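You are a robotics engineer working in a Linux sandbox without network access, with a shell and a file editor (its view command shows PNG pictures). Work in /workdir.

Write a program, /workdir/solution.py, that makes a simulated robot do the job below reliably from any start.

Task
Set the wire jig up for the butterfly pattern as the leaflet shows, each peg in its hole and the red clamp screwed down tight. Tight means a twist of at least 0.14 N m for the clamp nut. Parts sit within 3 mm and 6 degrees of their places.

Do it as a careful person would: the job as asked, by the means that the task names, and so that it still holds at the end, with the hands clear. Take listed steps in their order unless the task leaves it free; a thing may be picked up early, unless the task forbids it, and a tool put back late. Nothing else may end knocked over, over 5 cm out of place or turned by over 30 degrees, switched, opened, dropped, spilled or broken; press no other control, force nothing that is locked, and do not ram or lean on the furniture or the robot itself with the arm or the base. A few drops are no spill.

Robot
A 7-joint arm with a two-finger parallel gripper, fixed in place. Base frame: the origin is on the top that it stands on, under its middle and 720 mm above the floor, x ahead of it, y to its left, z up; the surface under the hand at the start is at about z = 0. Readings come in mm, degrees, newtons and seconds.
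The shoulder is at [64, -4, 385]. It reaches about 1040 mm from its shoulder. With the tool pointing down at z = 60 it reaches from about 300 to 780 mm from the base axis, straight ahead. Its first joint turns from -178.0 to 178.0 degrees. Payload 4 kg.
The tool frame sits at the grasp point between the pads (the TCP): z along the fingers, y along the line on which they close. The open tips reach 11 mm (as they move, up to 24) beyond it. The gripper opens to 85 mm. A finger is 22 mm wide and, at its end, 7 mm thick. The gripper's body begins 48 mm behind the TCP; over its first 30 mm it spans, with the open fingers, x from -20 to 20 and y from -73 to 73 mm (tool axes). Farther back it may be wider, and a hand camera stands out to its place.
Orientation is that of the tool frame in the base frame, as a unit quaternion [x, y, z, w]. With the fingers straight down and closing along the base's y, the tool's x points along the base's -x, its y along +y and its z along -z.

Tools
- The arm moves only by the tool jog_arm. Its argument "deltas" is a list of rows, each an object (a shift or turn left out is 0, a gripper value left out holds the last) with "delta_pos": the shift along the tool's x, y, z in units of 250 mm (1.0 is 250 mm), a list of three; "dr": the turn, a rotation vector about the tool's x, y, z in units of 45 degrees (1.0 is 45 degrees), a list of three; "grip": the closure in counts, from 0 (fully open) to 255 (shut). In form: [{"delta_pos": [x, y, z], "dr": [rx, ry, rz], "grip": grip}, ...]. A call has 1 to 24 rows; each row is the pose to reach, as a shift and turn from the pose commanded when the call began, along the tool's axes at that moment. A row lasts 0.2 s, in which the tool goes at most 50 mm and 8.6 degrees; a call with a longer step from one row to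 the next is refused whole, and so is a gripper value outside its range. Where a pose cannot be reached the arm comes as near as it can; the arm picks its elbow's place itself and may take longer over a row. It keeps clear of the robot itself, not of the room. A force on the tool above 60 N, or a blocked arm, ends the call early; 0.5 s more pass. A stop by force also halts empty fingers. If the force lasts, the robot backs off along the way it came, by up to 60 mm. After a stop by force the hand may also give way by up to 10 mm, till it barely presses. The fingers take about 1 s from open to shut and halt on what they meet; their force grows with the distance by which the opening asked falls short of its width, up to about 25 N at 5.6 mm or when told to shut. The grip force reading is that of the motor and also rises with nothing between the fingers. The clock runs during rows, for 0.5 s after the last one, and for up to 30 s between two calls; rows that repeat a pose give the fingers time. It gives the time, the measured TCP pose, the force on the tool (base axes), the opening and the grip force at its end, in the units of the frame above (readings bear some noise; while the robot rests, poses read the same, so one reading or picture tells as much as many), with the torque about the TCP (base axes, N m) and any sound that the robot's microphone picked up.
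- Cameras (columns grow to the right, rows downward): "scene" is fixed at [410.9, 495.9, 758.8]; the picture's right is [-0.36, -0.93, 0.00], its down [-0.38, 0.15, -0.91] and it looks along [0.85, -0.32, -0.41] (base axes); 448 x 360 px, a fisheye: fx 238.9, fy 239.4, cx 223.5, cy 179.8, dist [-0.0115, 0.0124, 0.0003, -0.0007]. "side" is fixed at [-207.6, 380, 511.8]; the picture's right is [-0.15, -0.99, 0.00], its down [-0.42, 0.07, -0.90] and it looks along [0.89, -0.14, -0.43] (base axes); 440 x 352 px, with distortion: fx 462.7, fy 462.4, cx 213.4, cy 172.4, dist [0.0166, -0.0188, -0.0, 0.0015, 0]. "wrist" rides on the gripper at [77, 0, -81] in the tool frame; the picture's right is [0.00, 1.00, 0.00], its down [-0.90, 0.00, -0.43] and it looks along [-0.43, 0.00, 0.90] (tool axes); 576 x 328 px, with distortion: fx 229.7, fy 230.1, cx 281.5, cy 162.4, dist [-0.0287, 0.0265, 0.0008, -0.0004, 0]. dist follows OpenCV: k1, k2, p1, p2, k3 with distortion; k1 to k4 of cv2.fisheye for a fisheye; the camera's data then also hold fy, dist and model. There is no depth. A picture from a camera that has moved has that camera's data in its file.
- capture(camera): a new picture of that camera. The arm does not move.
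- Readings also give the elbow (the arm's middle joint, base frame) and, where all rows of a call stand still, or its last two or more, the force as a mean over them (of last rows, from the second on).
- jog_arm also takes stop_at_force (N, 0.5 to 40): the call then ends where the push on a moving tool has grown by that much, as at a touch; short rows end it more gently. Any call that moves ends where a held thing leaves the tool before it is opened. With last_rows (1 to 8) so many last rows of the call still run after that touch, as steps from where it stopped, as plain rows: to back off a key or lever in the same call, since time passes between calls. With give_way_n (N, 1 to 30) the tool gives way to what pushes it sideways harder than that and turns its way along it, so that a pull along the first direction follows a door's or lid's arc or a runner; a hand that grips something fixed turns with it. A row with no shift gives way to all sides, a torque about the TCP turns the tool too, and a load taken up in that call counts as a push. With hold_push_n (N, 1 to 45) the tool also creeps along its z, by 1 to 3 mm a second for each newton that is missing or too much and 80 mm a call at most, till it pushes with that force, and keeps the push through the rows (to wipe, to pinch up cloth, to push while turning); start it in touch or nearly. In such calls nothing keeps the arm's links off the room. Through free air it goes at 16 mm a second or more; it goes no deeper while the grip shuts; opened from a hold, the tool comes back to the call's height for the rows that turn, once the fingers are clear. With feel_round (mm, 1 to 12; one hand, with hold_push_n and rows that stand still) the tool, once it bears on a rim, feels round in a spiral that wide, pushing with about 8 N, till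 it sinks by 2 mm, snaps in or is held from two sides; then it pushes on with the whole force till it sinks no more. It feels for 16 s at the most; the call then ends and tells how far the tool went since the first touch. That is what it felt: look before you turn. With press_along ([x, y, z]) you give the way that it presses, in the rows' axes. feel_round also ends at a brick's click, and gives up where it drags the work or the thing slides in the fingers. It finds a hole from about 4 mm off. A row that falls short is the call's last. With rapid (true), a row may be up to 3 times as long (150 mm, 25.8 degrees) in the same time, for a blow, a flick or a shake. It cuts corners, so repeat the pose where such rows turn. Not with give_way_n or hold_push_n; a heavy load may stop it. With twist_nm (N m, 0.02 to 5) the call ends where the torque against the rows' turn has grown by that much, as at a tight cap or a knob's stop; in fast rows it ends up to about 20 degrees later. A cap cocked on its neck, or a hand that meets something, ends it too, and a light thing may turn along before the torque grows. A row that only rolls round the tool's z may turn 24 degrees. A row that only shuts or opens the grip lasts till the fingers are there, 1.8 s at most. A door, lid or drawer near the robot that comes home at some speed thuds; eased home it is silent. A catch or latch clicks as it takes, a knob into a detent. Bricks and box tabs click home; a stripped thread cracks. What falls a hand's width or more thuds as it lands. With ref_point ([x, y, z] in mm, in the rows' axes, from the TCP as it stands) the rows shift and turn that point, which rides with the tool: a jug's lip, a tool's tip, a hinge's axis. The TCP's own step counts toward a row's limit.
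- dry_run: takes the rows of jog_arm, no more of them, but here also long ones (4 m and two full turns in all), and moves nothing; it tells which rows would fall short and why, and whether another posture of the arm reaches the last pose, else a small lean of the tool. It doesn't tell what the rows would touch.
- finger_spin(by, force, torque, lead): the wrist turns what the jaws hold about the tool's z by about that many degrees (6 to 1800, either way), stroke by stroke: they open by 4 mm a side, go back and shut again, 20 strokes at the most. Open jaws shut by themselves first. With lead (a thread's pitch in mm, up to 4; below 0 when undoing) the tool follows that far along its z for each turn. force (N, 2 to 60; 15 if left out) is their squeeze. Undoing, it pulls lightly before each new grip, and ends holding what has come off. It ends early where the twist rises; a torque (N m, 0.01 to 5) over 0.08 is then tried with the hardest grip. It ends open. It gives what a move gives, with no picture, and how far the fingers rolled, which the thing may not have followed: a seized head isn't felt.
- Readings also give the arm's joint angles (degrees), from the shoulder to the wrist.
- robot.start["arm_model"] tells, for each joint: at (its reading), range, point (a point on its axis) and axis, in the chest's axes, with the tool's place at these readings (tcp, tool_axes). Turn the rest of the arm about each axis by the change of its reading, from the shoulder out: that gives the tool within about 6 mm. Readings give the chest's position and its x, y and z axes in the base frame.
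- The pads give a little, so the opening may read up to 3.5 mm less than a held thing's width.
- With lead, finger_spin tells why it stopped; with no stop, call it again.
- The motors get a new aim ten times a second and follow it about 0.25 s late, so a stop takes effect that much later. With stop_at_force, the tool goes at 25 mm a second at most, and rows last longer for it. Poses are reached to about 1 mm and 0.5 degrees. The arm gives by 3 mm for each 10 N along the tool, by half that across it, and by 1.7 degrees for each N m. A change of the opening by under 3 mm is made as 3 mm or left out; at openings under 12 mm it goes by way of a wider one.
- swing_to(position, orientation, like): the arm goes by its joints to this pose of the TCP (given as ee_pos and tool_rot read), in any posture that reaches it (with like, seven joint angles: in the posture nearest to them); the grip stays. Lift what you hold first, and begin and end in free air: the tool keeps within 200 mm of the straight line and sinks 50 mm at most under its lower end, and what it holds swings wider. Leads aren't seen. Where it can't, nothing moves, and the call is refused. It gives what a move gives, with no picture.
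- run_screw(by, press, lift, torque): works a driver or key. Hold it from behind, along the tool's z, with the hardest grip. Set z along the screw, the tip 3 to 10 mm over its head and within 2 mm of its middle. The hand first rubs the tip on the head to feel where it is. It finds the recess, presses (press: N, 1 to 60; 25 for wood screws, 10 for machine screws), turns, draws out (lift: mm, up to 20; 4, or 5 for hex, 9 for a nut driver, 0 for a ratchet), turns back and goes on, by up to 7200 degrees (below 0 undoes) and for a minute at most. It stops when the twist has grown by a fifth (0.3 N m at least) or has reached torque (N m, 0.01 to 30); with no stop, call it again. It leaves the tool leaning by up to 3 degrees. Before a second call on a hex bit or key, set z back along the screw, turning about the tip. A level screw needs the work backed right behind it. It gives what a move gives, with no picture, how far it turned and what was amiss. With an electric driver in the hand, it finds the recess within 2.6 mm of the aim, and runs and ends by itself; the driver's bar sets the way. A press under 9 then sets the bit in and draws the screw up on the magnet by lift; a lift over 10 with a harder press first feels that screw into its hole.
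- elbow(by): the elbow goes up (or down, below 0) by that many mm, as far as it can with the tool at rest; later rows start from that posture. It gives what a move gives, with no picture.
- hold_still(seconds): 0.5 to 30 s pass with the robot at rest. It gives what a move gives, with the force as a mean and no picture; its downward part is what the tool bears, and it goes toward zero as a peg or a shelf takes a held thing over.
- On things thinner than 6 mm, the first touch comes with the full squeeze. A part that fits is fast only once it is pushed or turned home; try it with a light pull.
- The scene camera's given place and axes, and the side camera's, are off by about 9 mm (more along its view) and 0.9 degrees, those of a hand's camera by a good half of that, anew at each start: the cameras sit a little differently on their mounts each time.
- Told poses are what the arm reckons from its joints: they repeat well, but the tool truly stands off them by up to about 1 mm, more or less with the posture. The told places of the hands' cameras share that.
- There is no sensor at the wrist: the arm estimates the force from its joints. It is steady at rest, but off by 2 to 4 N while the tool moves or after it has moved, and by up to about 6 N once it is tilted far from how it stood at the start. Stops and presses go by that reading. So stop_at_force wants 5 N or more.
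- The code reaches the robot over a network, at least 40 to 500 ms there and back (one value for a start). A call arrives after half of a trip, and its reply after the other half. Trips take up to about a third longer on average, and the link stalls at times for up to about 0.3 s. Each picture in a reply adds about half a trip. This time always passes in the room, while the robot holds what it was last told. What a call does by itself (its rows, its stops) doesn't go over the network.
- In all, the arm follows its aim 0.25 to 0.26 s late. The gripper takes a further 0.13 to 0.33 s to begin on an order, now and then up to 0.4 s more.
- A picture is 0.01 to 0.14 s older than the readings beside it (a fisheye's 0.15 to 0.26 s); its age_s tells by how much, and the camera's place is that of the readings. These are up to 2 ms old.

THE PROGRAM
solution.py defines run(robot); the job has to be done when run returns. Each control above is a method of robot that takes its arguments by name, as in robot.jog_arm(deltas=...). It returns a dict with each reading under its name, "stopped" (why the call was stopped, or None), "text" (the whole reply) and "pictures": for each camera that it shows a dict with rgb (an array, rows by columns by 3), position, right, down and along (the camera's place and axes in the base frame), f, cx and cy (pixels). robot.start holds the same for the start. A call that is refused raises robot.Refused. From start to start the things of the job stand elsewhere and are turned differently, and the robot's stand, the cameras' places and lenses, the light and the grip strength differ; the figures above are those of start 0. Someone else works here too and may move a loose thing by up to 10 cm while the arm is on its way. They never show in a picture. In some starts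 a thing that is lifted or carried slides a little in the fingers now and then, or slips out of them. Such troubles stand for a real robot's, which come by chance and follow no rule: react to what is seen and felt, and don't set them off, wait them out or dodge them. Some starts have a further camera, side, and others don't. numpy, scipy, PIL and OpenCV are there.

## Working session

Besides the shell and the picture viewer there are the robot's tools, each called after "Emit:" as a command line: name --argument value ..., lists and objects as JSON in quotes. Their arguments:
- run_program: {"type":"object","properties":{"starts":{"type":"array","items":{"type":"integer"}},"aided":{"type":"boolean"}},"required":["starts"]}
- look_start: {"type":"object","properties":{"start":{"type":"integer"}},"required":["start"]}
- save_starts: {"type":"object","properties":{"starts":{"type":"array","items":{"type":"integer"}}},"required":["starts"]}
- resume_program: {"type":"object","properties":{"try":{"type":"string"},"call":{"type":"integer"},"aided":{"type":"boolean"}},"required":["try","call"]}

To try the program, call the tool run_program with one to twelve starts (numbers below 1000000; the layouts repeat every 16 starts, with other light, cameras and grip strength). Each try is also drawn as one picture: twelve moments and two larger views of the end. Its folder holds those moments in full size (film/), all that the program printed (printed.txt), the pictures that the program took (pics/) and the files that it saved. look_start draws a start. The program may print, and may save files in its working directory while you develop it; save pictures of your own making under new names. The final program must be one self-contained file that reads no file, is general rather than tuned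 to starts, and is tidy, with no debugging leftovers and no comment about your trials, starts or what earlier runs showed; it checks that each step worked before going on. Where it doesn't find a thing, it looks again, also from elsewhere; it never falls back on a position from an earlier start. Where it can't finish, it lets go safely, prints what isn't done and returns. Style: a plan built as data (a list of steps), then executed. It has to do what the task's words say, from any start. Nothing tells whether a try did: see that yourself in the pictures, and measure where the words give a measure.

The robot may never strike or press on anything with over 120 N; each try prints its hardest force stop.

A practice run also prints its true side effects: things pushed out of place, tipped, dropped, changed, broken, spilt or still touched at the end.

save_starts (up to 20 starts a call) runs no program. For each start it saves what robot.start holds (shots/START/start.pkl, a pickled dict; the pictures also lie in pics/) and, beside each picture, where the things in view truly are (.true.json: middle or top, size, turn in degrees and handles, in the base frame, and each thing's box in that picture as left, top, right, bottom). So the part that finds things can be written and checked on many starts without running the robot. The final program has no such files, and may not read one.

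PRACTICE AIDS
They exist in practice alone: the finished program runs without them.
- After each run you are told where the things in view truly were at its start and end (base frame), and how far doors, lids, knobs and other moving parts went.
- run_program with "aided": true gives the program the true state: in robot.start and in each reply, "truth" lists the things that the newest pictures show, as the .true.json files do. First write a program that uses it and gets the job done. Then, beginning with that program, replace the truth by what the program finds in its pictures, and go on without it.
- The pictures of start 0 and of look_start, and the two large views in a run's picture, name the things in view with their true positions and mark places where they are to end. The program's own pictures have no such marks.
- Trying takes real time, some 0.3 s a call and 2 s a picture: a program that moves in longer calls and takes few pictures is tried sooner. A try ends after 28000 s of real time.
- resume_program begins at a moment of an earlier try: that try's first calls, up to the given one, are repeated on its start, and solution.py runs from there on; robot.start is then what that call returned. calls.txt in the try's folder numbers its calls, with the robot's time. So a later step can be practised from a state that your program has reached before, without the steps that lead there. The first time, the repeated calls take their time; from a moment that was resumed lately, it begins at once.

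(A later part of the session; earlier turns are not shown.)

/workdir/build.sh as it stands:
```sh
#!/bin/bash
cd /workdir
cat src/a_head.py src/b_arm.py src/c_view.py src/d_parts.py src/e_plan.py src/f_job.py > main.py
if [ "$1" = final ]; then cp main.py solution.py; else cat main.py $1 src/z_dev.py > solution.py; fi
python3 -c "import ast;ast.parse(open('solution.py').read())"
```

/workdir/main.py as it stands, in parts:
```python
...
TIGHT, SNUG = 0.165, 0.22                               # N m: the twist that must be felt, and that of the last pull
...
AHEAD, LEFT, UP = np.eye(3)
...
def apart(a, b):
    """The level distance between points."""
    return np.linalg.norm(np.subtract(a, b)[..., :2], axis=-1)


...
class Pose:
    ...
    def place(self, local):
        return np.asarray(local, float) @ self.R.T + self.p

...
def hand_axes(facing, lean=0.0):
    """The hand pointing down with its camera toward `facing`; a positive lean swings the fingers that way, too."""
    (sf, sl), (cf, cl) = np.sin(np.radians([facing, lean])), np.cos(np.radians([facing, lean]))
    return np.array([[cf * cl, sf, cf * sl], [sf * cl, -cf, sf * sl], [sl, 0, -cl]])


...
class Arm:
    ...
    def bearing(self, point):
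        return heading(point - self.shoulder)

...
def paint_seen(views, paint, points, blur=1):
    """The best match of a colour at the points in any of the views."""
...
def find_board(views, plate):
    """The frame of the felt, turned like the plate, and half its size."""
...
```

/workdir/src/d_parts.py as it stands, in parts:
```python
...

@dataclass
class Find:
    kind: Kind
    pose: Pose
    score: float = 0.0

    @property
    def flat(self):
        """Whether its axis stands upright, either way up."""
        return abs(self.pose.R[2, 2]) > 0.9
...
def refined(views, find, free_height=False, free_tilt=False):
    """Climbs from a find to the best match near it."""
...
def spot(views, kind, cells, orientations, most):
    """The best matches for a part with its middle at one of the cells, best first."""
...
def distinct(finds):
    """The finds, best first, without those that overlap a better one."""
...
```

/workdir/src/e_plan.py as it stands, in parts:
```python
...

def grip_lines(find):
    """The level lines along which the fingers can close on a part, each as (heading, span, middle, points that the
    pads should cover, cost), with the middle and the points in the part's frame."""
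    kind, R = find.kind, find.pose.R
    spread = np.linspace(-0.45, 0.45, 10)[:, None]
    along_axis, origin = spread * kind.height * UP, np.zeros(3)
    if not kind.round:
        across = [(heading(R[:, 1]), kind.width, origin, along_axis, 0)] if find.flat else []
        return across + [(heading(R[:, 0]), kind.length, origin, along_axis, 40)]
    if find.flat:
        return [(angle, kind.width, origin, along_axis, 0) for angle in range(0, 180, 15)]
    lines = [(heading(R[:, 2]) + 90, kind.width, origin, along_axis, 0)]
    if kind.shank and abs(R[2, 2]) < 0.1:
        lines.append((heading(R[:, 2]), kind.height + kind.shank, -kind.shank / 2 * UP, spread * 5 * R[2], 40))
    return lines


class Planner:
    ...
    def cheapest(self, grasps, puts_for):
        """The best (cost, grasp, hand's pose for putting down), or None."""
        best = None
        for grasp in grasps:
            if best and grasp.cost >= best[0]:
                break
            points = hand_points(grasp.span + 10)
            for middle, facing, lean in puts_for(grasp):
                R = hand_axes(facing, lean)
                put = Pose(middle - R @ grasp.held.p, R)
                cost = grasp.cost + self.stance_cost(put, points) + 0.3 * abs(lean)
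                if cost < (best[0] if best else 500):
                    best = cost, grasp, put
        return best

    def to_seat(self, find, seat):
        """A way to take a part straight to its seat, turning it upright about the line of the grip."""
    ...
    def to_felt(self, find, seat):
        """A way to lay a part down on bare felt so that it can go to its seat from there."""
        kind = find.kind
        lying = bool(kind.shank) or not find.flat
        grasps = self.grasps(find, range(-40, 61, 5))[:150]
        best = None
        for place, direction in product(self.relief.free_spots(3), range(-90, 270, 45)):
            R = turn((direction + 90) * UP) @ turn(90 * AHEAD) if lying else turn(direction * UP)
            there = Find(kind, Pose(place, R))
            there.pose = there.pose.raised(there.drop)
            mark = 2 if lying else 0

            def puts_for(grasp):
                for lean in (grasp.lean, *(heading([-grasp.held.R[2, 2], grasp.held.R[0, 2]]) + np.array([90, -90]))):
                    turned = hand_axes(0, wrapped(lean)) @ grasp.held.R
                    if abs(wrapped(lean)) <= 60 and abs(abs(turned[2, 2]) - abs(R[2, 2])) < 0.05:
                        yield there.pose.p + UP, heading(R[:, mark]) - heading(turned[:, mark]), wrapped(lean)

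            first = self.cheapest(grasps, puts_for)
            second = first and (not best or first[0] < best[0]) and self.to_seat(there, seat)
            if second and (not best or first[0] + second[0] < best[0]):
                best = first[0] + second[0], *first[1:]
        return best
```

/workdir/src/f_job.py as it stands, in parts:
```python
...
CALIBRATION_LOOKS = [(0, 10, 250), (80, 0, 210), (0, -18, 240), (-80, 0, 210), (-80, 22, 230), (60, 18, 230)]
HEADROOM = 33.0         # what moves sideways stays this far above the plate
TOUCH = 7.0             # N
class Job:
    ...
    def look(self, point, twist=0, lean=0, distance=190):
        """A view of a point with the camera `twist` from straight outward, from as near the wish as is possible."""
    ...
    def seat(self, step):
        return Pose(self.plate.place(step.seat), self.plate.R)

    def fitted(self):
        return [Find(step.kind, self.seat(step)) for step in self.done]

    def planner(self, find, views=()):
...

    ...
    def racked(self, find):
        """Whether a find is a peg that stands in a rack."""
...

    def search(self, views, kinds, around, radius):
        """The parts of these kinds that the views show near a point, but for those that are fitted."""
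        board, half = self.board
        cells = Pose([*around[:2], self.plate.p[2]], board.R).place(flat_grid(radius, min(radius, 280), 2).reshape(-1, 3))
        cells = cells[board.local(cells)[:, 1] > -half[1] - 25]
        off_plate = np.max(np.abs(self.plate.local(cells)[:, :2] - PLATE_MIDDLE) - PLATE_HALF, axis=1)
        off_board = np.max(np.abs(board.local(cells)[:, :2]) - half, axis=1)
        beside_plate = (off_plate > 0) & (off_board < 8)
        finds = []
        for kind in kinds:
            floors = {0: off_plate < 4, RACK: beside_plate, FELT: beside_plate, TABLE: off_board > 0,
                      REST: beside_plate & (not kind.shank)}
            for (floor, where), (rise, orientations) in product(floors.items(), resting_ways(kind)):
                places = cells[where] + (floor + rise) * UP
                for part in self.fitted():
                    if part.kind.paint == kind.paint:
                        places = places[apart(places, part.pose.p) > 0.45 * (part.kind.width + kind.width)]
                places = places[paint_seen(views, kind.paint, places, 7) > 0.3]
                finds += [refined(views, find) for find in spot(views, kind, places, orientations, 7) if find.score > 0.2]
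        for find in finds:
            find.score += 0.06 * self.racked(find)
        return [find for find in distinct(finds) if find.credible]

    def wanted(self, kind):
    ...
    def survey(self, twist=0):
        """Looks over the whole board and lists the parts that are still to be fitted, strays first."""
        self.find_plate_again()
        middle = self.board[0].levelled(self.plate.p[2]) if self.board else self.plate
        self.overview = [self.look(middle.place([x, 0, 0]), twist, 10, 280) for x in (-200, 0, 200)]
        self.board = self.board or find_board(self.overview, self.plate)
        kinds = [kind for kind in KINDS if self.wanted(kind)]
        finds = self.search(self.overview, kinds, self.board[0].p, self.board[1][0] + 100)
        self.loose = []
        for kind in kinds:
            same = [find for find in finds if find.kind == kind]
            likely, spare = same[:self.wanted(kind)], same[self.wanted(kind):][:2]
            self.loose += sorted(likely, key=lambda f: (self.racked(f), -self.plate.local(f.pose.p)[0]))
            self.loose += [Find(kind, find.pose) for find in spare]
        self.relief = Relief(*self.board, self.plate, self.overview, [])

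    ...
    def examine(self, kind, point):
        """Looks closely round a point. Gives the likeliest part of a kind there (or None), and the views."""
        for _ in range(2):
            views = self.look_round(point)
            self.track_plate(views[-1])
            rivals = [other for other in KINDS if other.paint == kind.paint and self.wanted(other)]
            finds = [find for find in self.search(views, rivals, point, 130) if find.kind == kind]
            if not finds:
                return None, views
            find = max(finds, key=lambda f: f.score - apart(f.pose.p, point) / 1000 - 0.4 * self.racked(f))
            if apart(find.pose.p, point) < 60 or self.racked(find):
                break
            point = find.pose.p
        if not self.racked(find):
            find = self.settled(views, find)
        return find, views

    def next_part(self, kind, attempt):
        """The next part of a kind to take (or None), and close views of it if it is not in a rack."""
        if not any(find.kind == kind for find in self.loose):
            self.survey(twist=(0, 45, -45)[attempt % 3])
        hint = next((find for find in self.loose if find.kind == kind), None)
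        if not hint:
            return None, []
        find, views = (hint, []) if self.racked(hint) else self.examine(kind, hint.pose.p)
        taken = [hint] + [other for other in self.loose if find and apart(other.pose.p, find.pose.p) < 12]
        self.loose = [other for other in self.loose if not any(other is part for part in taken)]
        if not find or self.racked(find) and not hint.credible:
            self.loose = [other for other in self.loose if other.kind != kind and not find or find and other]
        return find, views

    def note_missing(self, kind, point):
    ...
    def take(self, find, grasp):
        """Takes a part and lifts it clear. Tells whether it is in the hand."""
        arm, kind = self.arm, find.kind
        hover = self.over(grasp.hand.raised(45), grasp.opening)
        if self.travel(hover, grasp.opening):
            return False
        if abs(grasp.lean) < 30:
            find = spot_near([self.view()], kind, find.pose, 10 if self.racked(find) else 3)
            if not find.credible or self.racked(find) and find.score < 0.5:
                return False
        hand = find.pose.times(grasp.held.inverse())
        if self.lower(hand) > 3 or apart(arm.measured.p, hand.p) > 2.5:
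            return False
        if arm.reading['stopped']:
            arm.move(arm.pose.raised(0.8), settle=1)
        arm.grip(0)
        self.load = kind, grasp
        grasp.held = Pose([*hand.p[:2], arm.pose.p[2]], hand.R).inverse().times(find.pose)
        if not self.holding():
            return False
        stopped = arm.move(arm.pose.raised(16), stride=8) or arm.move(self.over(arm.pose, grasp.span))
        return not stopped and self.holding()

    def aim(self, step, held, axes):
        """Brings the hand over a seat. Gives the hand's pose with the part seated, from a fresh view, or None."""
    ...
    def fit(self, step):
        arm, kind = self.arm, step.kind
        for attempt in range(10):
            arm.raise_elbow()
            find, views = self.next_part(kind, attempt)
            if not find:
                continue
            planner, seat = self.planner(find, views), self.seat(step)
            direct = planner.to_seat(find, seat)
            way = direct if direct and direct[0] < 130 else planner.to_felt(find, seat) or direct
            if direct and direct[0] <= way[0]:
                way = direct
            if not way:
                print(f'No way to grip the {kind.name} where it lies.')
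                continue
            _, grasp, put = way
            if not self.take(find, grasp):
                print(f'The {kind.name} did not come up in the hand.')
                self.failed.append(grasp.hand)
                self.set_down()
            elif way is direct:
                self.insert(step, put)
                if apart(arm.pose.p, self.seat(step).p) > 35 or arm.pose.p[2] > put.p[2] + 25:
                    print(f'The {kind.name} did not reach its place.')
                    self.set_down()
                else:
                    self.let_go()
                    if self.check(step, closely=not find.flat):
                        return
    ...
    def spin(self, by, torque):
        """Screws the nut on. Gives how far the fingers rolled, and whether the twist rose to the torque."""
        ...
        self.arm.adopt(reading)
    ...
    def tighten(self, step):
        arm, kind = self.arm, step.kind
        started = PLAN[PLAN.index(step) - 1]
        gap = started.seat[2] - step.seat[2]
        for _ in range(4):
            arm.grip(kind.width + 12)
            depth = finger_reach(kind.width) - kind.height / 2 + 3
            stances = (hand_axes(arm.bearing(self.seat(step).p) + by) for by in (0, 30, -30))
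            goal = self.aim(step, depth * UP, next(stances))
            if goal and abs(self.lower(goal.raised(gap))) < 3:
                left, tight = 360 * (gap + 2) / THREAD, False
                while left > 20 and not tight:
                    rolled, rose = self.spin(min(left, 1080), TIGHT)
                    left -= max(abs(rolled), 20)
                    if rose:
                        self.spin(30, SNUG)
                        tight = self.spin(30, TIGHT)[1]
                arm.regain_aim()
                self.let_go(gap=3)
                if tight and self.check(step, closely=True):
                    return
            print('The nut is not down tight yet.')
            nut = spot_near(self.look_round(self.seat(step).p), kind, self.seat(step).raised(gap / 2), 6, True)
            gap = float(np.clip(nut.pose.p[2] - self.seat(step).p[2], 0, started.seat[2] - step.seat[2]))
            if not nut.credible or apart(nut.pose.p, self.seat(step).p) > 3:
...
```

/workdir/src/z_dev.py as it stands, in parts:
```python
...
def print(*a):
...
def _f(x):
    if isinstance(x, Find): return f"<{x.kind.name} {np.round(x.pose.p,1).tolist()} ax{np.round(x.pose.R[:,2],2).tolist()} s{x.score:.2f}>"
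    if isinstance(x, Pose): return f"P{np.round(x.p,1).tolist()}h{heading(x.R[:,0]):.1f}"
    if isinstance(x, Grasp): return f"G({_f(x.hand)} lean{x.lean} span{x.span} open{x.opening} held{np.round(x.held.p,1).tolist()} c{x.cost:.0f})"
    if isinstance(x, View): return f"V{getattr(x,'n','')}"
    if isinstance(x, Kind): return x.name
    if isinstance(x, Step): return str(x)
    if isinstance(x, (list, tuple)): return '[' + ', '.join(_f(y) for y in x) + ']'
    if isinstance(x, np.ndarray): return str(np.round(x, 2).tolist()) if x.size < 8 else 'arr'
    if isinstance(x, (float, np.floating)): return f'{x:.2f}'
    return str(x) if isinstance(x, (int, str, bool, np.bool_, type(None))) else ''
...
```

View /workdir/view/v.png

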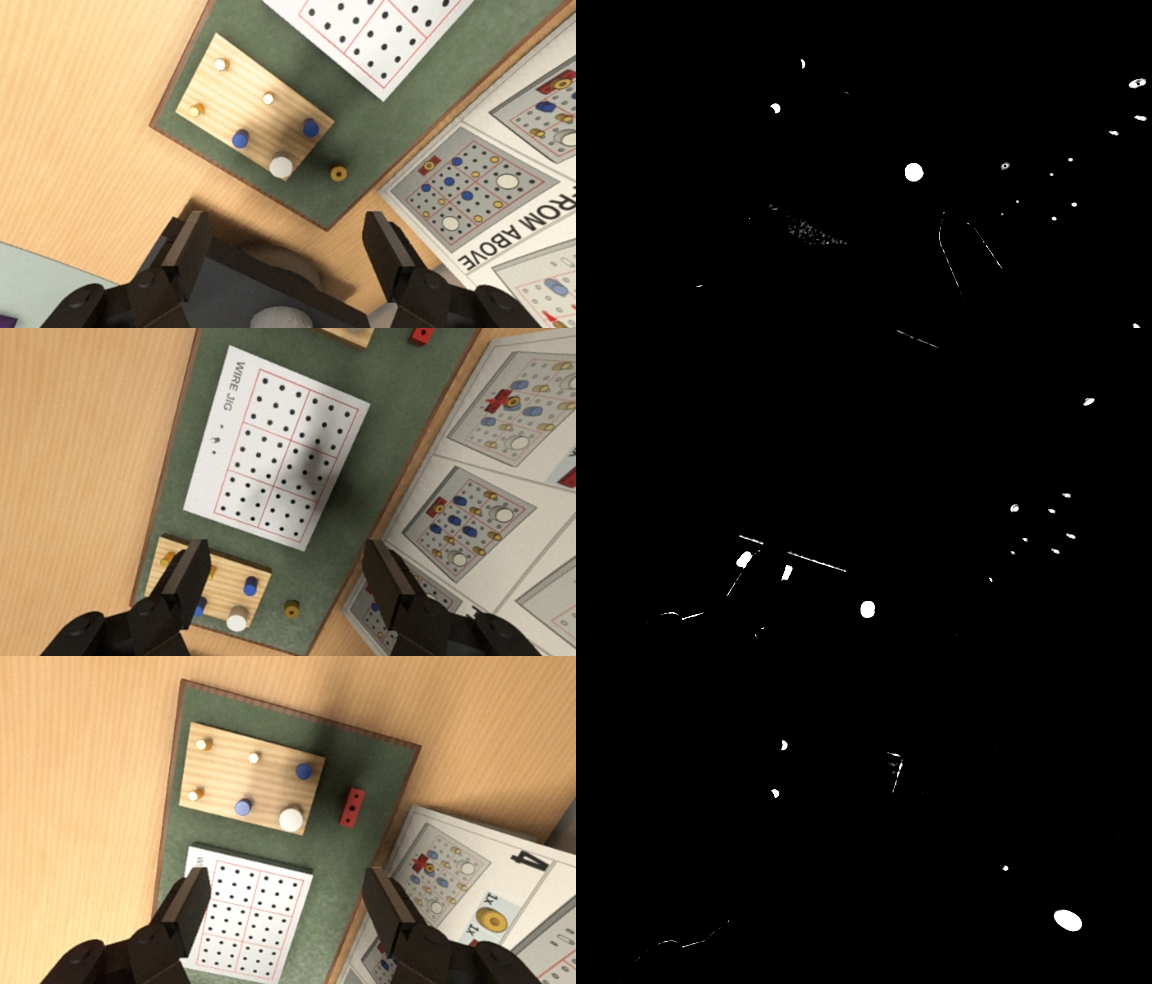

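```bash
cd /workdir && sed -n 296,306p runs/015_start1/calls.txt | cut -c1-200; cat > x1.py <<'E'
def run(robot):
    def nut():
        r=robot.capture(camera='wrist')
        return [{k:v for k,v in t.items() if k not in ('box','size')} for t in r['truth'] if 'nut' in t['name']]
    print(nut())
    for by,tq in [(600,0.06),(60,0.1),(60,0.14),(60,0.165),(30,0.19),(30,0.22),(30,0.165),(30,0.165),(60,0.3),(60,0.165)]:
        r=robot.finger_spin(by=by,force=15,torque=tq,lead=1.0)
        print(by,tq,r.get('fingers rolled'),(r['stopped'] or '')[:60],nut())
    print(r['text'])
E
./build.sh x1.py
```

```text
296 510.1 s capture
297 513.1 s jog_arm
298 576.1 s finger_spin
299 648.2 s finger_spin
300 687.4 s finger_spin
301 699.9 s finger_spin
302 705.8 s finger_spin
303 727.1 s finger_spin
304 733.6 s finger_spin
305 745.8 s finger_spin
306 746.7 s swing_to
```

Emit:
resume_program --try "015_start1" --call 299 --aided true

```text
start 1: the program ran to its end; ended at 812 s after 21 calls; force stops 0; side effects: none; picture: runs/016_start1/film.png
truly, at the start (base frame, mm): large peg middle [655.0, 140.0, 42.0], turned -180.0 degrees; large peg middle [255.0, 140.0, 42.0], turned -180.0 degrees; medium peg middle [713.0, 140.0, 42.0], turned -180.0 degrees; medium peg middle [313.0, 140.0, 42.0], turned -180.0 degrees; medium peg middle [655.0, 198.0, 42.0], turned -180.0 degrees; medium peg middle [255.0, 198.0, 42.0], turned -180.0 degrees; small peg middle [713.0, 198.0, 42.0], turned 180.0 degrees; small peg middle [313.0, 198.0, 42.0], turned 180.0 degrees; small peg middle [655.0, 256.0, 42.0], turned 180.0 degrees; small peg middle [255.0, 256.0, 42.0], turned 180.0 degrees; small peg middle [713.0, 256.0, 42.0], turned 180.0 degrees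; small peg middle [313.0, 256.0, 42.0], turned 180.0 degrees; wire clamp middle [684.0, 68.0, 34.0], turned 180.0 degrees; clamp nut middle [284.0, 68.0, 34.0], turned 180.0 degrees; wire jig leaflet middle [495.0, -117.0, 133.0], turned 179.0 degrees; wire jig plate middle [484.0, 173.0, 43.0], turned 180.0 degrees
truly, at the end (base frame, mm): large peg middle [544.0, 127.0, 44.0], turned 179.0 degrees; large peg middle [424.0, 128.0, 44.0], turned 166.0 degrees; medium peg middle [525.0, 208.0, 44.0], turned -164.0 degrees; medium peg middle [484.0, 148.0, 44.0], turned 167.0 degrees; medium peg middle [484.0, 188.0, 44.0], turned -165.0 degrees; medium peg middle [445.0, 208.0, 44.0], turned 165.0 degrees; small peg middle [404.0, 168.0, 44.0], turned -165.0 degrees; small peg middle [463.0, 108.0, 44.0], turned 150.0 degrees; small peg middle [524.0, 168.0, 44.0], turned 167.0 degrees; small peg middle [503.0, 108.0, 44.0], turned 134.0 degrees; small peg middle [564.0, 167.0, 44.0], turned 180.0 degrees; small peg middle [444.0, 168.0, 44.0], turned 165.0 degrees; wire clamp middle [484.0, 239.0, 45.0], turned 180.0 degrees; clamp nut middle [485.0, 239.0, 56.0], turned 179.0 degrees; wire jig plate middle [484.0, 172.0, 43.0], turned 180.0 degrees; wire jig project board middle [484.0, 153.0, 19.0], turned 180.0 degrees
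[0s c1] [{'name': 'clamp nut', 'centre': [484.0, 239.0, 57.0], 'yaw': 166.0, 'tilt': 0, 'foot_top_z': [51.0, 63.0]}]
[689s c3] 600 0.06 297.0 the twist at the wrist rose to the torque asked for [{'name': 'clamp nut', 'centre': [485.0, 239.0, 56.0], 'yaw': -160.0, 'tilt': 0, 'foot_top_z': [50.0, 62.0]}]
[701s c5] 60 0.1 2.0 the twist at the wrist rose to the torque asked for [{'name': 'clamp nut', 'centre': [485.0, 239.0, 56.0], 'yaw': -174.0, 'tilt': 0, 'foot_top_z': [50.0, 62.0]}]
[713s c7] 60 0.14 2.0 the twist at the wrist rose to the torque asked for [{'name': 'clamp nut', 'centre': [485.0, 239.0, 56.0], 'yaw': -177.0, 'tilt': 0, 'foot_top_z': [50.0, 62.0]}]
[726s c9] 60 0.165 2.0 the twist at the wrist rose to the torque asked for [{'name': 'clamp nut', 'centre': [485.0, 239.0, 56.0], 'yaw': -178.0, 'tilt': 0, 'foot_top_z': [50.0, 62.0]}]
[738s c11] 30 0.19 2.0 the twist at the wrist rose to the torque asked for [{'name': 'clamp nut', 'centre': [484.0, 239.0, 56.0], 'yaw': -178.0, 'tilt': 0, 'foot_top_z': [50.0, 62.0]}]
[752s c13] 30 0.22 30.0  [{'name': 'clamp nut', 'centre': [485.0, 239.0, 56.0], 'yaw': 180.0, 'tilt': 0, 'foot_top_z': [50.0, 62.0]}]
[766s c15] 30 0.165 17.0 the twist at the wrist rose to the torque asked for [{'name': 'clamp nut', 'centre': [485.0, 239.0, 56.0], 'yaw': 180.0, 'tilt': 0, 'foot_top_z': [50.0, 62.0]}]
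[784s c17] 30 0.165 2.0 the twist at the wrist rose to the torque asked for [{'name': 'clamp nut', 'centre': [485.0, 239.0, 56.0], 'yaw': -180.0, 'tilt': 0, 'foot_top_z': [50.0, 62.0]}]
[792s c19] 60 0.3 60.0  [{'name': 'clamp nut', 'centre': [485.0, 239.0, 56.0], 'yaw': 179.0, 'tilt': 0, 'foot_top_z': [50.0, 62.0]}]
[811s c21] 60 0.165 2.0 the twist at the wrist rose to the torque asked for [{'name': 'clamp nut', 'centre': [485.0, 239.0, 56.0], 'yaw': 179.0, 'tilt': 0, 'foot_top_z': [50.0, 62.0]}]
[811s c21] clock: 811.4
ee_pos: [484.4, 239.2, 78.5]
tool_rot: [-0.46, 0.888, 0.003, 0.008]
ft_force: [1.4, 2.1, -0.7]
mean force: [1.28, 2.08, -0.63]
torque: [-0.35, 0.3, 0.07]
grip_width: 33.7
gripper_force: 0.0
joint angles: [47.7, 52.6, 29.6, 100.3, -40.9, 37.5, -119.8]
elbow: [291.0, 245.1, 637.9]
chest position: [0.1, 0.1, 384.8]
chest axes: [[1.0, 0.0, 0.0], [0.0, 1.0, 0.0], [0.0, 0.0, 1.0]]
fingers rolled: 2.0
strokes: 2
stopped: the twist at the wrist rose to the torque asked for
felt 0
```

```bash
cd /workdir && python3 - <<'E'
import re
p='src/f_job.py'; s=open(p).read()
def rep(a,b):
    global s
    assert s.count(a)==1,a
    s=s.replace(a,b)
rep("""                places = cells[where] + (floor + rise) * UP
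                for part in self.fitted():
                    if part.kind.paint == kind.paint:
                        places = places[apart(places, part.pose.p) > 0.45 * (part.kind.width + kind.width)]
                places = places[paint_seen(views, kind.paint, places, 7) > 0.3]
                finds += [refined(views, find) for find in spot(views, kind, places, orientations, 7) if find.score > 0.2]
        for find in finds:
            find.score += 0.06 * self.racked(find)
        return [find for find in distinct(finds) if find.credible]
""","""                places = cells[where] + (floor + rise) * UP
                places = places[self.unclaimed(kind, places) & (paint_seen(views, kind.paint, places, 7) > 0.3)]
                finds += [refined(views, find) for find in spot(views, kind, places, orientations, 7) if find.score > 0.2]
        for find in finds:
            find.score += 0.06 * self.racked(find)
        return [find for find in distinct(finds) if find.credible and self.unclaimed(find.kind, find.pose.p)]
""")
rep("""    def search(self, views""","""    def unclaimed(self, kind, places):
        \"\"\"Whether a part at each of the places would be another than the fitted parts of its colour.\"\"\"
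        return np.all([apart(places, part.pose.p) > 0.45 * (part.kind.width + kind.width)
                       for part in self.fitted() if part.kind.paint == kind.paint], axis=0)

    def search(self, views""")
rep("""        self.overview = [self.look(middle.place([x, 0, 0]), twist, 10, 280) for x in (-200, 0, 200)]
        self.board = self.board or find_board(self.overview, self.plate)
""","""        self.overview = [self.look(middle.place([x, 0, 0]), twist + by, lean, distance)
                         for x, by, lean, distance in SURVEY_LOOKS]
        self.board = find_board(self.overview, self.plate)
""")
rep("""HEADROOM =""","""SURVEY_LOOKS = [(-200, 0, 5, 260), (0, 0, 5, 260), (200, 0, 5, 260), (200, 70, -10, 230), (0, 70, -10, 230), (-200, 70, -10, 230)]
HEADROOM =""")
rep("""            finds = [find for find in self.search(views, rivals, point, 130) if find.kind == kind]
""","""            finds = [find for find in self.search(views, rivals, point, 150)
                     if find.kind == kind and apart(find.pose.p, point) < 125]
""")
rep("""        taken = [hint] + [other for other in self.loose if find and apart(other.pose.p, find.pose.p) < 12]
        self.loose = [other for other in self.loose if not any(other is part for part in taken)]
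        if not find or self.racked(find) and not hint.credible:
            self.loose = [other for other in self.loose if other.kind != kind and not find or find and other]
        return find, views
""","""        self.loose.remove(hint)
        if find:
            self.loose = [other for other in self.loose if apart(other.pose.p, find.pose.p) > 12]
        return find, views
""")
rep("""            planner, seat = self.planner(find, views), self.seat(step)
            direct = planner.to_seat(find, seat)
            way = direct if direct and direct[0] < 130 else planner.to_felt(find, seat) or direct
            if direct and direct[0] <= way[0]:
                way = direct
            if not way:
                print(f'No way to grip the {kind.name} where it lies.')
                continue
            _, grasp, put = way
""","""            way = self.planner(find, views).best_way(find, self.seat(step))
            if not way:
                print(f'No way to grip the {kind.name} where it lies.')
                continue
            grasp, put = way.grasp, way.put
""")
rep("elif way is direct:","elif way.direct:")
rep("""            if not find.credible or self.racked(find) and find.score < 0.5:
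""","""            if not find.credible:
""")
rep("""            stances = (hand_axes(arm.bearing(self.seat(step).p) + by) for by in (0, 30, -30))
            goal = self.aim(step, depth * UP, next(stances))
""","""            goal = self.aim(step, depth * UP, hand_axes(arm.bearing(self.seat(step).p)))
""")
rep("tight = self.spin(30, TIGHT)[1]","tight = self.spin(90, TIGHT)[1]")
open(p,'w').write(s)

p='src/e_plan.py'; s=open(p).read()
rep("""def grip_lines(find):""","""@dataclass
class Way:
    grasp: Grasp
    put: Pose           # the hand's pose for putting the part down
    cost: float
    direct: bool = True


def grip_lines(find):""")
rep('''        """The best (cost, grasp, hand's pose for putting down), or None."""
        best = None
        for grasp in grasps:
            if best and grasp.cost >= best[0]:''','''        """The best way to take a part with one of the grasps and to put it down, or None."""
        best = None
        for grasp in grasps:
            if best and grasp.cost >= best.cost:''')
rep("""                if cost < (best[0] if best else 500):
                    best = cost, grasp, put
""","""                if cost < (best.cost if best else 500):
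                    best = Way(grasp, put, cost)
""")
rep("""            second = first and (not best or first[0] < best[0]) and self.to_seat(there, seat)
            if second and (not best or first[0] + second[0] < best[0]):
                best = first[0] + second[0], *first[1:]
        return best
""","""            second = first and (not best or first.cost < best.cost) and self.to_seat(there, seat)
            if second and (not best or first.cost + second.cost < best.cost):
                best = Way(first.grasp, first.put, first.cost + second.cost, direct=False)
        return best

    def best_way(self, find, seat):
        direct = self.to_seat(find, seat)
        if direct and direct.cost < 130:
            return direct
        return min(filter(None, (direct, self.to_felt(find, seat))), key=lambda way: way.cost, default=None)
""")
open(p,'w').write(s)
p='src/d_parts.py'; s=open(p).read()
rep("@dataclass\nclass Find","@dataclass(eq=False)\nclass Find")
open(p,'w').write(s)
p='src/z_dev.py'; s=open(p).read()
rep("    if isinstance(x, View)","    if isinstance(x, Way): return f'W({_f(x.grasp)} put {_f(x.put)} c{x.cost:.0f} {x.direct})'\n    if isinstance(x, View)")
open(p,'w').write(s)
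E
./build.sh
```

```text
(no output)
```

Emit:
run_program --starts '[3,4,6,7]'

```text
start 3: the program ran to its end; ended at 709 s after 299 calls; force stops 0; side effects: none; picture: runs/017_start3/film.png
truly, at the start (base frame, mm): large peg middle [655.0, 240.0, 42.0], turned -180.0 degrees; large peg middle [255.0, 240.0, 42.0], turned -180.0 degrees; medium peg middle [713.0, 240.0, 42.0], turned -180.0 degrees; medium peg middle [313.0, 240.0, 42.0], turned -180.0 degrees; medium peg middle [655.0, 298.0, 42.0], turned -180.0 degrees; medium peg middle [255.0, 298.0, 42.0], turned -180.0 degrees; small peg middle [713.0, 298.0, 42.0], turned 180.0 degrees; small peg middle [313.0, 298.0, 42.0], turned 180.0 degrees; small peg middle [655.0, 356.0, 42.0], turned 180.0 degrees; small peg middle [255.0, 356.0, 42.0], turned 180.0 degrees; small peg middle [713.0, 356.0, 42.0], turned 180.0 degrees; small peg middle [313.0, 356.0, 42.0], turned 180.0 degrees; wire clamp middle [684.0, 168.0, 34.0], turned 180.0 degrees; clamp nut middle [284.0, 168.0, 34.0], turned 180.0 degrees; wire jig plate middle [484.0, 273.0, 43.0], turned 180.0 degrees; wire jig project board middle [484.0, 253.0, 19.0], turned 180.0 degrees
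truly, at the end (base frame, mm): large peg middle [544.0, 228.0, 44.0], turned -165.0 degrees; large peg middle [424.0, 228.0, 44.0], turned 165.0 degrees; medium peg middle [524.0, 308.0, 44.0], turned -163.0 degrees; medium peg middle [484.0, 248.0, 44.0], turned 165.0 degrees; medium peg middle [484.0, 288.0, 44.0], turned 180.0 degrees; medium peg middle [444.0, 308.0, 44.0], turned 164.0 degrees; small peg middle [524.0, 268.0, 44.0], turned -178.0 degrees; small peg middle [463.0, 208.0, 44.0], turned 165.0 degrees; small peg middle [504.0, 208.0, 44.0], turned -180.0 degrees; small peg middle [444.0, 268.0, 44.0], turned 150.0 degrees; small peg middle [564.0, 268.0, 44.0], turned -180.0 degrees; small peg middle [404.0, 268.0, 44.0], turned 165.0 degrees; wire clamp middle [484.0, 339.0, 45.0], turned 180.0 degrees; clamp nut middle [484.0, 339.0, 56.0], turned -178.0 degrees; wire jig plate middle [484.0, 272.0, 43.0], turned 180.0 degrees; wire jig project board middle [484.0, 253.0, 19.0], turned 180.0 degrees
[709s c299] The butterfly pattern is set up and the clamp is tight.
felt 1

start 4: the program ran to its end; ended at 720 s after 269 calls; force stops 0; side effects: none; picture: runs/017_start4/film.png
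truly, at the start (base frame, mm): large peg middle [705.0, 140.0, 42.0], turned -180.0 degrees; large peg middle [305.0, 140.0, 42.0], turned -180.0 degrees; medium peg middle [763.0, 140.0, 42.0], turned -180.0 degrees; medium peg middle [363.0, 140.0, 42.0], turned -180.0 degrees; medium peg middle [705.0, 198.0, 42.0], turned -180.0 degrees; medium peg middle [305.0, 198.0, 42.0], turned -180.0 degrees; small peg middle [763.0, 198.0, 42.0], turned 180.0 degrees; small peg middle [363.0, 198.0, 42.0], turned 180.0 degrees; small peg middle [705.0, 256.0, 42.0], turned 180.0 degrees; small peg middle [305.0, 256.0, 42.0], turned 180.0 degrees; small peg middle [763.0, 256.0, 42.0], turned 180.0 degrees; small peg middle [363.0, 256.0, 42.0], turned 180.0 degrees; wire clamp middle [734.0, 68.0, 34.0], turned 180.0 degrees; clamp nut middle [334.0, 68.0, 34.0], turned 180.0 degrees; wire jig plate middle [534.0, 173.0, 43.0], turned 180.0 degrees; wire jig project board middle [534.0, 153.0, 19.0], turned 180.0 degrees
truly, at the end (base frame, mm): large peg middle [592.0, 127.0, 44.0], turned 179.0 degrees; large peg middle [472.0, 127.0, 44.0], turned 164.0 degrees; medium peg middle [573.0, 206.0, 44.0], turned -178.0 degrees; medium peg middle [532.0, 147.0, 44.0], turned 164.0 degrees; medium peg middle [533.0, 187.0, 44.0], turned 179.0 degrees; medium peg middle [493.0, 207.0, 44.0], turned 164.0 degrees; small peg middle [573.0, 167.0, 44.0], turned 179.0 degrees; small peg middle [492.0, 167.0, 44.0], turned 165.0 degrees; small peg middle [552.0, 107.0, 44.0], turned 179.0 degrees; small peg middle [452.0, 167.0, 44.0], turned 164.0 degrees; small peg middle [612.0, 166.0, 44.0], turned 179.0 degrees; small peg middle [512.0, 107.0, 44.0], turned 150.0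 degrees; wire clamp middle [533.0, 238.0, 45.0], turned 179.0 degrees; clamp nut middle [533.0, 238.0, 56.0], turned -174.0 degrees; wire jig plate middle [533.0, 171.0, 43.0], turned 180.0 degrees; wire jig project board middle [534.0, 153.0, 19.0], turned 180.0 degrees
[394s c220] STOP stopped in row 1: the held thing left the tool; the commanded pose is now the me
[394s c220] The clamp nut did not reach its place.
[720s c269] The butterfly pattern is set up and the clamp is tight.
felt 1

start 6: the program ran to its end; ended at 635 s after 249 calls; force stops 0; side effects: none; picture: runs/017_start6/film.png
truly, at the start (base frame, mm): large peg middle [705.0, 140.0, 42.0], turned -180.0 degrees; large peg middle [305.0, 140.0, 42.0], turned -180.0 degrees; medium peg middle [763.0, 140.0, 42.0], turned -180.0 degrees; medium peg middle [363.0, 140.0, 42.0], turned -180.0 degrees; medium peg middle [705.0, 198.0, 42.0], turned -180.0 degrees; medium peg middle [305.0, 198.0, 42.0], turned -180.0 degrees; small peg middle [763.0, 198.0, 42.0], turned 180.0 degrees; small peg middle [363.0, 198.0, 42.0], turned 180.0 degrees; small peg middle [705.0, 256.0, 42.0], turned 180.0 degrees; small peg middle [305.0, 256.0, 42.0], turned 180.0 degrees; small peg middle [763.0, 256.0, 42.0], turned 180.0 degrees; small peg middle [363.0, 256.0, 42.0], turned 180.0 degrees; wire clamp middle [734.0, 68.0, 34.0], turned 180.0 degrees; clamp nut middle [334.0, 68.0, 34.0], turned 180.0 degrees; wire jig leaflet middle [547.0, -115.0, 133.0], turned 180.0 degrees; wire jig plate middle [534.0, 173.0, 43.0], turned 180.0 degrees
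truly, at the end (base frame, mm): large peg middle [594.0, 129.0, 44.0], turned -180.0 degrees; large peg middle [474.0, 129.0, 44.0], turned 164.0 degrees; medium peg middle [574.0, 209.0, 44.0], turned -180.0 degrees; medium peg middle [534.0, 149.0, 44.0], turned 164.0 degrees; medium peg middle [534.0, 189.0, 44.0], turned -180.0 degrees; medium peg middle [494.0, 209.0, 44.0], turned 164.0 degrees; small peg middle [574.0, 169.0, 44.0], turned -180.0 degrees; small peg middle [514.0, 109.0, 44.0], turned 165.0 degrees; small peg middle [554.0, 109.0, 44.0], turned -180.0 degrees; small peg middle [454.0, 169.0, 44.0], turned 165.0 degrees; small peg middle [614.0, 169.0, 44.0], turned 180.0 degrees; small peg middle [494.0, 169.0, 44.0], turned 149.0 degrees; wire clamp middle [533.0, 240.0, 45.0], turned -180.0 degrees; clamp nut middle [534.0, 240.0, 56.0], turned -179.0 degrees; wire jig plate middle [534.0, 173.0, 43.0], turned -180.0 degrees; wire jig project board middle [534.0, 153.0, 19.0], turned 180.0 degrees
[635s c249] The butterfly pattern is set up and the clamp is tight.
felt 0

start 7: the program ran to its end; ended at 694 s after 254 calls; force stops 0; side effects: none; picture: runs/017_start7/film.png
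truly, at the start (base frame, mm): large peg middle [705.0, 90.0, 42.0], turned -180.0 degrees; large peg middle [305.0, 90.0, 42.0], turned -180.0 degrees; medium peg middle [763.0, 90.0, 42.0], turned -180.0 degrees; medium peg middle [363.0, 90.0, 42.0], turned -180.0 degrees; medium peg middle [705.0, 148.0, 42.0], turned -180.0 degrees; medium peg middle [305.0, 148.0, 42.0], turned -180.0 degrees; small peg middle [763.0, 148.0, 42.0], turned 180.0 degrees; small peg middle [363.0, 148.0, 42.0], turned 180.0 degrees; small peg middle [705.0, 206.0, 42.0], turned 180.0 degrees; small peg middle [305.0, 206.0, 42.0], turned 180.0 degrees; small peg middle [763.0, 206.0, 42.0], turned 180.0 degrees; small peg middle [363.0, 206.0, 42.0], turned 180.0 degrees; wire clamp middle [734.0, 18.0, 34.0], turned 180.0 degrees; clamp nut middle [334.0, 18.0, 34.0], turned 180.0 degrees; wire jig plate middle [534.0, 123.0, 43.0], turned 180.0 degrees; wire jig project board middle [534.0, 103.0, 19.0], turned 180.0 degrees
truly, at the end (base frame, mm): large peg middle [594.0, 78.0, 44.0], turned 180.0 degrees; large peg middle [474.0, 79.0, 44.0], turned 179.0 degrees; medium peg middle [574.0, 158.0, 44.0], turned -165.0 degrees; medium peg middle [533.0, 98.0, 44.0], turned 179.0 degrees; medium peg middle [534.0, 138.0, 44.0], turned 180.0 degrees; medium peg middle [494.0, 159.0, 44.0], turned 165.0 degrees; small peg middle [573.0, 118.0, 44.0], turned -176.0 degrees; small peg middle [493.0, 119.0, 44.0], turned 165.0 degrees; small peg middle [554.0, 58.0, 44.0], turned 166.0 degrees; small peg middle [453.0, 119.0, 44.0], turned 150.0 degrees; small peg middle [613.0, 118.0, 44.0], turned -180.0 degrees; small peg middle [513.0, 59.0, 44.0], turned 165.0 degrees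; wire clamp middle [535.0, 189.0, 45.0], turned 179.0 degrees; clamp nut middle [534.0, 189.0, 56.0], turned -178.0 degrees; wire jig plate middle [534.0, 122.0, 43.0], turned 180.0 degrees; wire jig project board middle [534.0, 103.0, 19.0], turned 180.0 degrees
[694s c254] The butterfly pattern is set up and the clamp is tight.
felt 4
```

```bash
cd /workdir; cat > drift.py <<'E'
import sys,re,glob
for tag in sys.argv[1:]:
    r=glob.glob('runs/'+tag)[0]; out=[]; last=None; felt=0; pos=[]
    for l in open(r+'/log.txt'):
        m=re.search(r'< track_plate \S+ P\[(.*?)\]h(\S+)',l)
        if m: pos.append([float(x) for x in m[1].split(',')]+[float(m[2])])
        if '> feel' in l: felt+=1
        if '## Done' in l:
            if last is None: last=pos[0]
            p=pos[-1]; out.append(f"{p[0]-last[0]:+.1f},{p[1]-last[1]:+.1f}"+'F'*felt); felt=0
    print(tag,' '.join(out))
E
python3 drift.py 015_start1 015_start2 017_start{3,4,6,7}; grep -h "< calibrate" runs/017*/log.txt; awk '/c213 /{f=1} f' runs/017_start4/log.txt | cut -c1-230 | sed -n 1,75p
```

```text
015_start1 +0.6,+0.1 +0.4,-0.5 +0.4,-1.5F +0.4,-1.8 +0.5,-1.7 +0.5,-1.6 +0.8,-1.6 +0.5,-1.5 +0.6,-1.6 +0.4,-1.8 +0.6,-1.8F +0.6,-2.1 +0.4,-1.6 +0.4,-1.3 +0.1,-1.4
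015_start2 +0.0,+0.0 +0.0,+0.0 +0.1,-0.1 +0.2,+0.0 -0.1,-0.3 +0.1,+0.0 +0.2,-0.2 +0.0,-0.2 +0.0,-0.1 +0.0,-0.3 +0.1,-0.4 +0.1,-0.2 +0.2,+0.0 +0.2,+0.1 +0.1,-0.1
017_start3 -0.2,-0.4 -0.3,+0.9 +0.5,+0.0 +0.5,+0.4 +0.0,+0.3 +0.4,+0.9 +0.3,-0.2 -0.2,-1.0F -0.7,-0.8 -0.6,-0.5 -0.3,+0.0 -0.4,-0.1 +0.3,-0.6 +0.3,-0.5 +0.4,-0.7
017_start4 +0.3,+0.9 +0.3,+0.1 -1.6,-1.6F -1.6,-1.8 -1.3,-1.7 -1.5,-2.2 -1.3,-1.5 -1.5,-1.6 -1.3,-1.7 -1.3,-1.9 -1.4,-2.2 -1.7,-2.4 -1.8,-2.0 -1.5,-1.7 -1.9,-2.1
017_start6 +0.3,-0.3 +0.2,-0.5 +0.4,-0.3 +0.5,-0.5 +0.1,-0.3 +0.3,-0.2 +0.4,-0.2 +0.5,-0.4 +0.3,-0.2 +0.4,-0.3 +0.4,-0.4 +0.2,-0.2 -0.1,-0.5 +0.0,-0.5 -0.1,-0.4
017_start7 -0.2,-0.5 +0.0,-0.9 -0.4,-0.5 -0.2,-0.3 +0.0,-0.4 -0.1,-0.3 -0.3,-0.1F -0.5,-1.3F -0.5,-1.3 -0.3,-1.7 -0.5,-1.4F -0.8,-1.3F -0.8,-1.3 -1.0,-1.0 -1.0,-1.1
< calibrate (0.0) [[0.9, -3.35, 3.2, -0.35, -0.25, -0.46], P[484.5, 258.7, 40.7]h0.5, 0.77]
< calibrate (0.0) [[-5.83, -3.9, 1.37, -0.66, 0.45, 0.24], P[533.4, 159.8, 40.3]h-0.2, 0.43]
< calibrate (0.0) [[-3.53, -0.78, -4.02, -0.16, -0.9, 0.28], P[534.0, 158.4, 40.7]h-0.1, 0.85]
< calibrate (0.0) [[2.21, -2.94, 1.35, -0.72, -0.72, -0.15], P[534.1, 110.3, 40.6]h-0.2, 0.70]
      . c213 capture
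      > track_plate t384 c213  V213
      < track_plate (0.1) None
      > search t384 c213  [V209, V211, V213] [clamp nut] [333.08, 69.58, 34.26] 150
      < search (0.5) [<clamp nut [333.8, 68.9, 34.3] ax[0.0, 0.0, 1.0] s0.73>]
      > settled t384 c213  [V209, V211, V213] <clamp nut [333.8, 68.9, 34.3] ax[0.0, 0.0, 1.0] s0.73>
      < settled (0.0) <clamp nut [333.8, 68.9, 34.0] ax[0.0, 0.0, 1.0] s0.74>
    < examine (0.7) [<clamp nut [333.8, 68.9, 34.0] ax[0.0, 0.0, 1.0] s0.74>, [V209, V211, V213]]
  < next_part (0.7) [<clamp nut [333.8, 68.9, 34.0] ax[0.0, 0.0, 1.0] s0.74>, [V209, V211, V213]]
  > to_seat t384 c213  <clamp nut [333.8, 68.9, 34.0] ax[0.0, 0.0, 1.0] s0.74> P[532.2, 238.6, 62.3]h-0.6
  < to_seat (0.1) W(G(P[337.7, 69.9, 56.1]h15.0 lean-14 span22 open36 held[1.4, 0.0, 22.5] c16) put P[535.8, 240.5, 84.4]h29.4 c21 True)
  > take t384 c213  <clamp nut [333.8, 68.9, 34.0] ax[0.0, 0.0, 1.0] s0.74> G(P[337.7, 69.9, 56.1]h15.0 lean-14 span22 open36 held[1.4, 0.0, 22.5] c16)
    . c214 t386.2 jog_arm 4 [] [337.6, 70.1, 101.5] F[-1.1, 0.0, 1.1] w36.8 g0.0 j[14, 41, -1, 123, 2, 30, -2]  
    . c215 capture
    > spot_near t386 c215 [V215] clamp nut P[333.8, 68.9, 34.0]h0.0 3
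    < spot_near (0.0) <clamp nut [333.8, 69.0, 34.0] ax[0.0, 0.0, 1.0] s0.78>
    > lower t386 c215  P[337.7, 70.0, 56.1]h15.0
      . c216 t389.9 jog_arm 14 ['stop_at_force'] [337.8, 70.2, 55.3] F[0.5, 0.5, 2.5] w36.8 g0.0 j[13, 48, -1, 123, 2, 23, -1]  
    < lower (0.0) -0.80
    . c217 t391.2 jog_arm 1 [] [337.8, 70.2, 55.5] F[0.7, 0.2, 2.8] w21.6 g23.7 j[13, 48, -1, 123, 2, 23, -1]  
    . c218 t392.2 jog_arm 2 [] [336.9, 70.0, 71.8] F[0.8, 0.3, -0.9] w21.6 g23.9 j[13, 45, -1, 123, 2, 25, -1]  
    . c219 t393.1 jog_arm 1 [] [337.7, 69.6, 101.1] F[-0.3, 0.6, -0.1] w20.4 g1.4 j[13, 41, -2, 123, 2, 30, -1]  
  < take (0.1) True
  > insert t393 c219  fit the clamp nut at (0, 81) P[535.8, 240.5, 84.4]h29.4
    > aim t393 c219  fit the clamp nut at (0, 81) [1.44, 0.0, 22.46] arr
      . c220 t393.9 jog_arm 9 [] [344.2, 75.7, 101.7] F[-0.1, 0.1, 0.6] w0.0 g19.3 j[14, 41, -2, 122, 2, 31, -1] stopped in row 1: the held thing left the tool; the commanded pose is  
    < aim (0.0) None
  < insert (0.0) None
  ## The clamp nut did not reach its place.
  > set_down t394 c220 
    . c221 t395.3 jog_arm 1 [] [344.0, 75.8, 101.5] F[-0.2, 0.0, 0.8] w31.9 g0.1 j[14, 41, -2, 122, 2, 31, -1]  
    . c222 t396.3 jog_arm 1 [] [344.3, 75.9, 126.9] F[0.4, 1.8, -0.8] w31.9 g0.2 j[13, 37, -2, 122, 2, 35, -1]  
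  < set_down (0.0) None
  > next_part t396 c222  clamp nut 1
    > examine t396 c222  clamp nut [340.3, 74.63, 40.26]
      . c223 t399.4 jog_arm 12 [] [336.4, 71.6, 141.9] F[0.5, 0.5, -0.4] w85.2 g0.1 j[9, 30, 6, 133, -30, 24, -36]  
      . c224 capture
      . c225 t404.6 jog_arm 21 [] [345.9, 74.9, 142.0] F[-1.6, 0.6, 3.1] w85.2 g0.1 j[17, 32, -10, 131, 33, 26, 34]  
      . c226 capture
      . c227 t407.9 jog_arm 12 [] [332.8, 66.1, 142.2] F[0.9, 1.1, 0.2] w85.2 g0.0 j[12, 30, -2, 132, 2, 23, -1]  
      . c228 capture
      > track_plate t408 c228  V228
      < track_plate (0.2) None
      > search t408 c228  [V224, V226, V228] [clamp nut] [340.3, 74.63, 40.26] 150
      < search (0.5) [<clamp nut [333.2, 69.4, 34.3] ax[0.0, 0.0, 1.0] s0.75>]
      > settled t408 c228  [V224, V226, V228] <clamp nut [333.2, 69.4, 34.3] ax[0.0, 0.0, 1.0] s0.75>
      < settled (0.0) <clamp nut [332.9, 69.3, 33.8] ax[0.0, 0.0, 1.0] s0.76>
    < examine (0.8) [<clamp nut [332.9, 69.3, 33.8] ax[0.0, 0.0, 1.0] s0.76>, [V224, V226, V228]]
  < next_part (0.8) [<clamp nut [332.9, 69.3, 33.8] ax[0.0, 0.0, 1.0] s0.76>, [V224, V226, V228]]
  > to_seat t408 c228  <clamp nut [332.9, 69.3, 33.8] ax[0.0, 0.0, 1.0] s0.76> P[532.2, 238.6, 62.3]h-0.6
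  < to_seat (0.1) W(G(P[336.8, 70.3, 55.9]h15.0 lean-14 span22 open36 held[1.4, 0.0, 22.5] c16) put P[535.8, 240.5, 84.4]h29.4 c20 True)
  > take t408 c228  <clamp nut [332.9, 69.3, 33.8] ax[0.0, 0.0, 1.0] s0.76> G(P[336.8, 70.3, 55.9]h15.0 lean-14 span22 open36 held[1.4, 0.0, 22.5] c16)
    . c229 t410.6 jog_arm 4 [] [336.5, 71.0, 100.2] F[-0.7, 0.0, 2.0] w36.0 g0.2 j[13, 41, -1, 123, 2, 30, -1]  
    . c230 capture
    > spot_near t411 c230 [V230] clamp nut P[332.9, 69.3, 33.8]h0.0 3
    < spot_near (0.0) <clamp nut [332.9, 69.3, 33.8] ax[0.0, 0.0, 1.0] s0.80>
    > lower t411 c230  P[336.8, 70.3, 55.9]h15.0
      . c231 t414.4 jog_arm 14 ['stop_at_force'] [337.4, 70.5, 56.2] F[0.8, 1.5, 1.6] w36.0 g0.0 j[14, 48, -1, 123, 2, 23, -1]  
    < lower (0.0) 0.30
    . c232 t415.9 jog_arm 1 [] [337.3, 70.2, 56.4] F[1.2, -0.7, 2.4] w21.6 g23.6 j[13, 48, -1, 123, 2, 23, -1]  
    . c233 t416.9 jog_arm 2 [] [336.7, 70.2, 72.4] F[-0.8, 0.6, -0.1] w21.6 g24.1 j[13, 45, -1, 124, 2, 25, -1]  
    . c234 t417.8 jog_arm 1 [] [337.1, 69.7, 102.4] F[0.1, 0.9, -0.3] w21.6 g24.1 j[13, 40, -2, 124, 2, 30, -1]  
  < take (0.1) True
  > insert t418 c234  fit the clamp nut at (0, 81) P[535.8, 240.5, 84.4]h29.4
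    > aim t418 c234  fit the clamp nut at (0, 81) [1.44, 0.0, 22.46] arr
      . c235 t420.3 jog_arm 9 [] [535.8, 240.0, 125.2] F[0.1, 0.4, 0.7] w21.6 g24.1 j[25, 58, -4, 69, 4, 68, 0]  
      . c236 capture
      > track_plate t420 c236  V236
      < track_plate (0.0) P[531.4, 157.8, 40.6]h-0.6
    < aim (0.1) P[535.8, 240.9, 84.5]h29.4
    > lower t420 c236  P[535.8, 240.9, 84.5]h29.4
      . c237 t424.2 jog_arm 14 ['stop_at_force'] [536.1, 240.0, 83.9] F[0.7, 1.0, 1.6] w21.6 g23.8 j[25, 61, -4, 69, 4, 64, 0] stopped in row 14: the force on the tool changed by as much as was ask 
    < lower (0.0) -0.63
  < insert (0.1) None
  . c238 t425.4 jog_arm 1 [] [536.1, 240.0, 83.8] F[0.7, 1.0, 1.1] w32.9 g0.0 j[25, 61, -4, 69, 4, 64, 0]  
```

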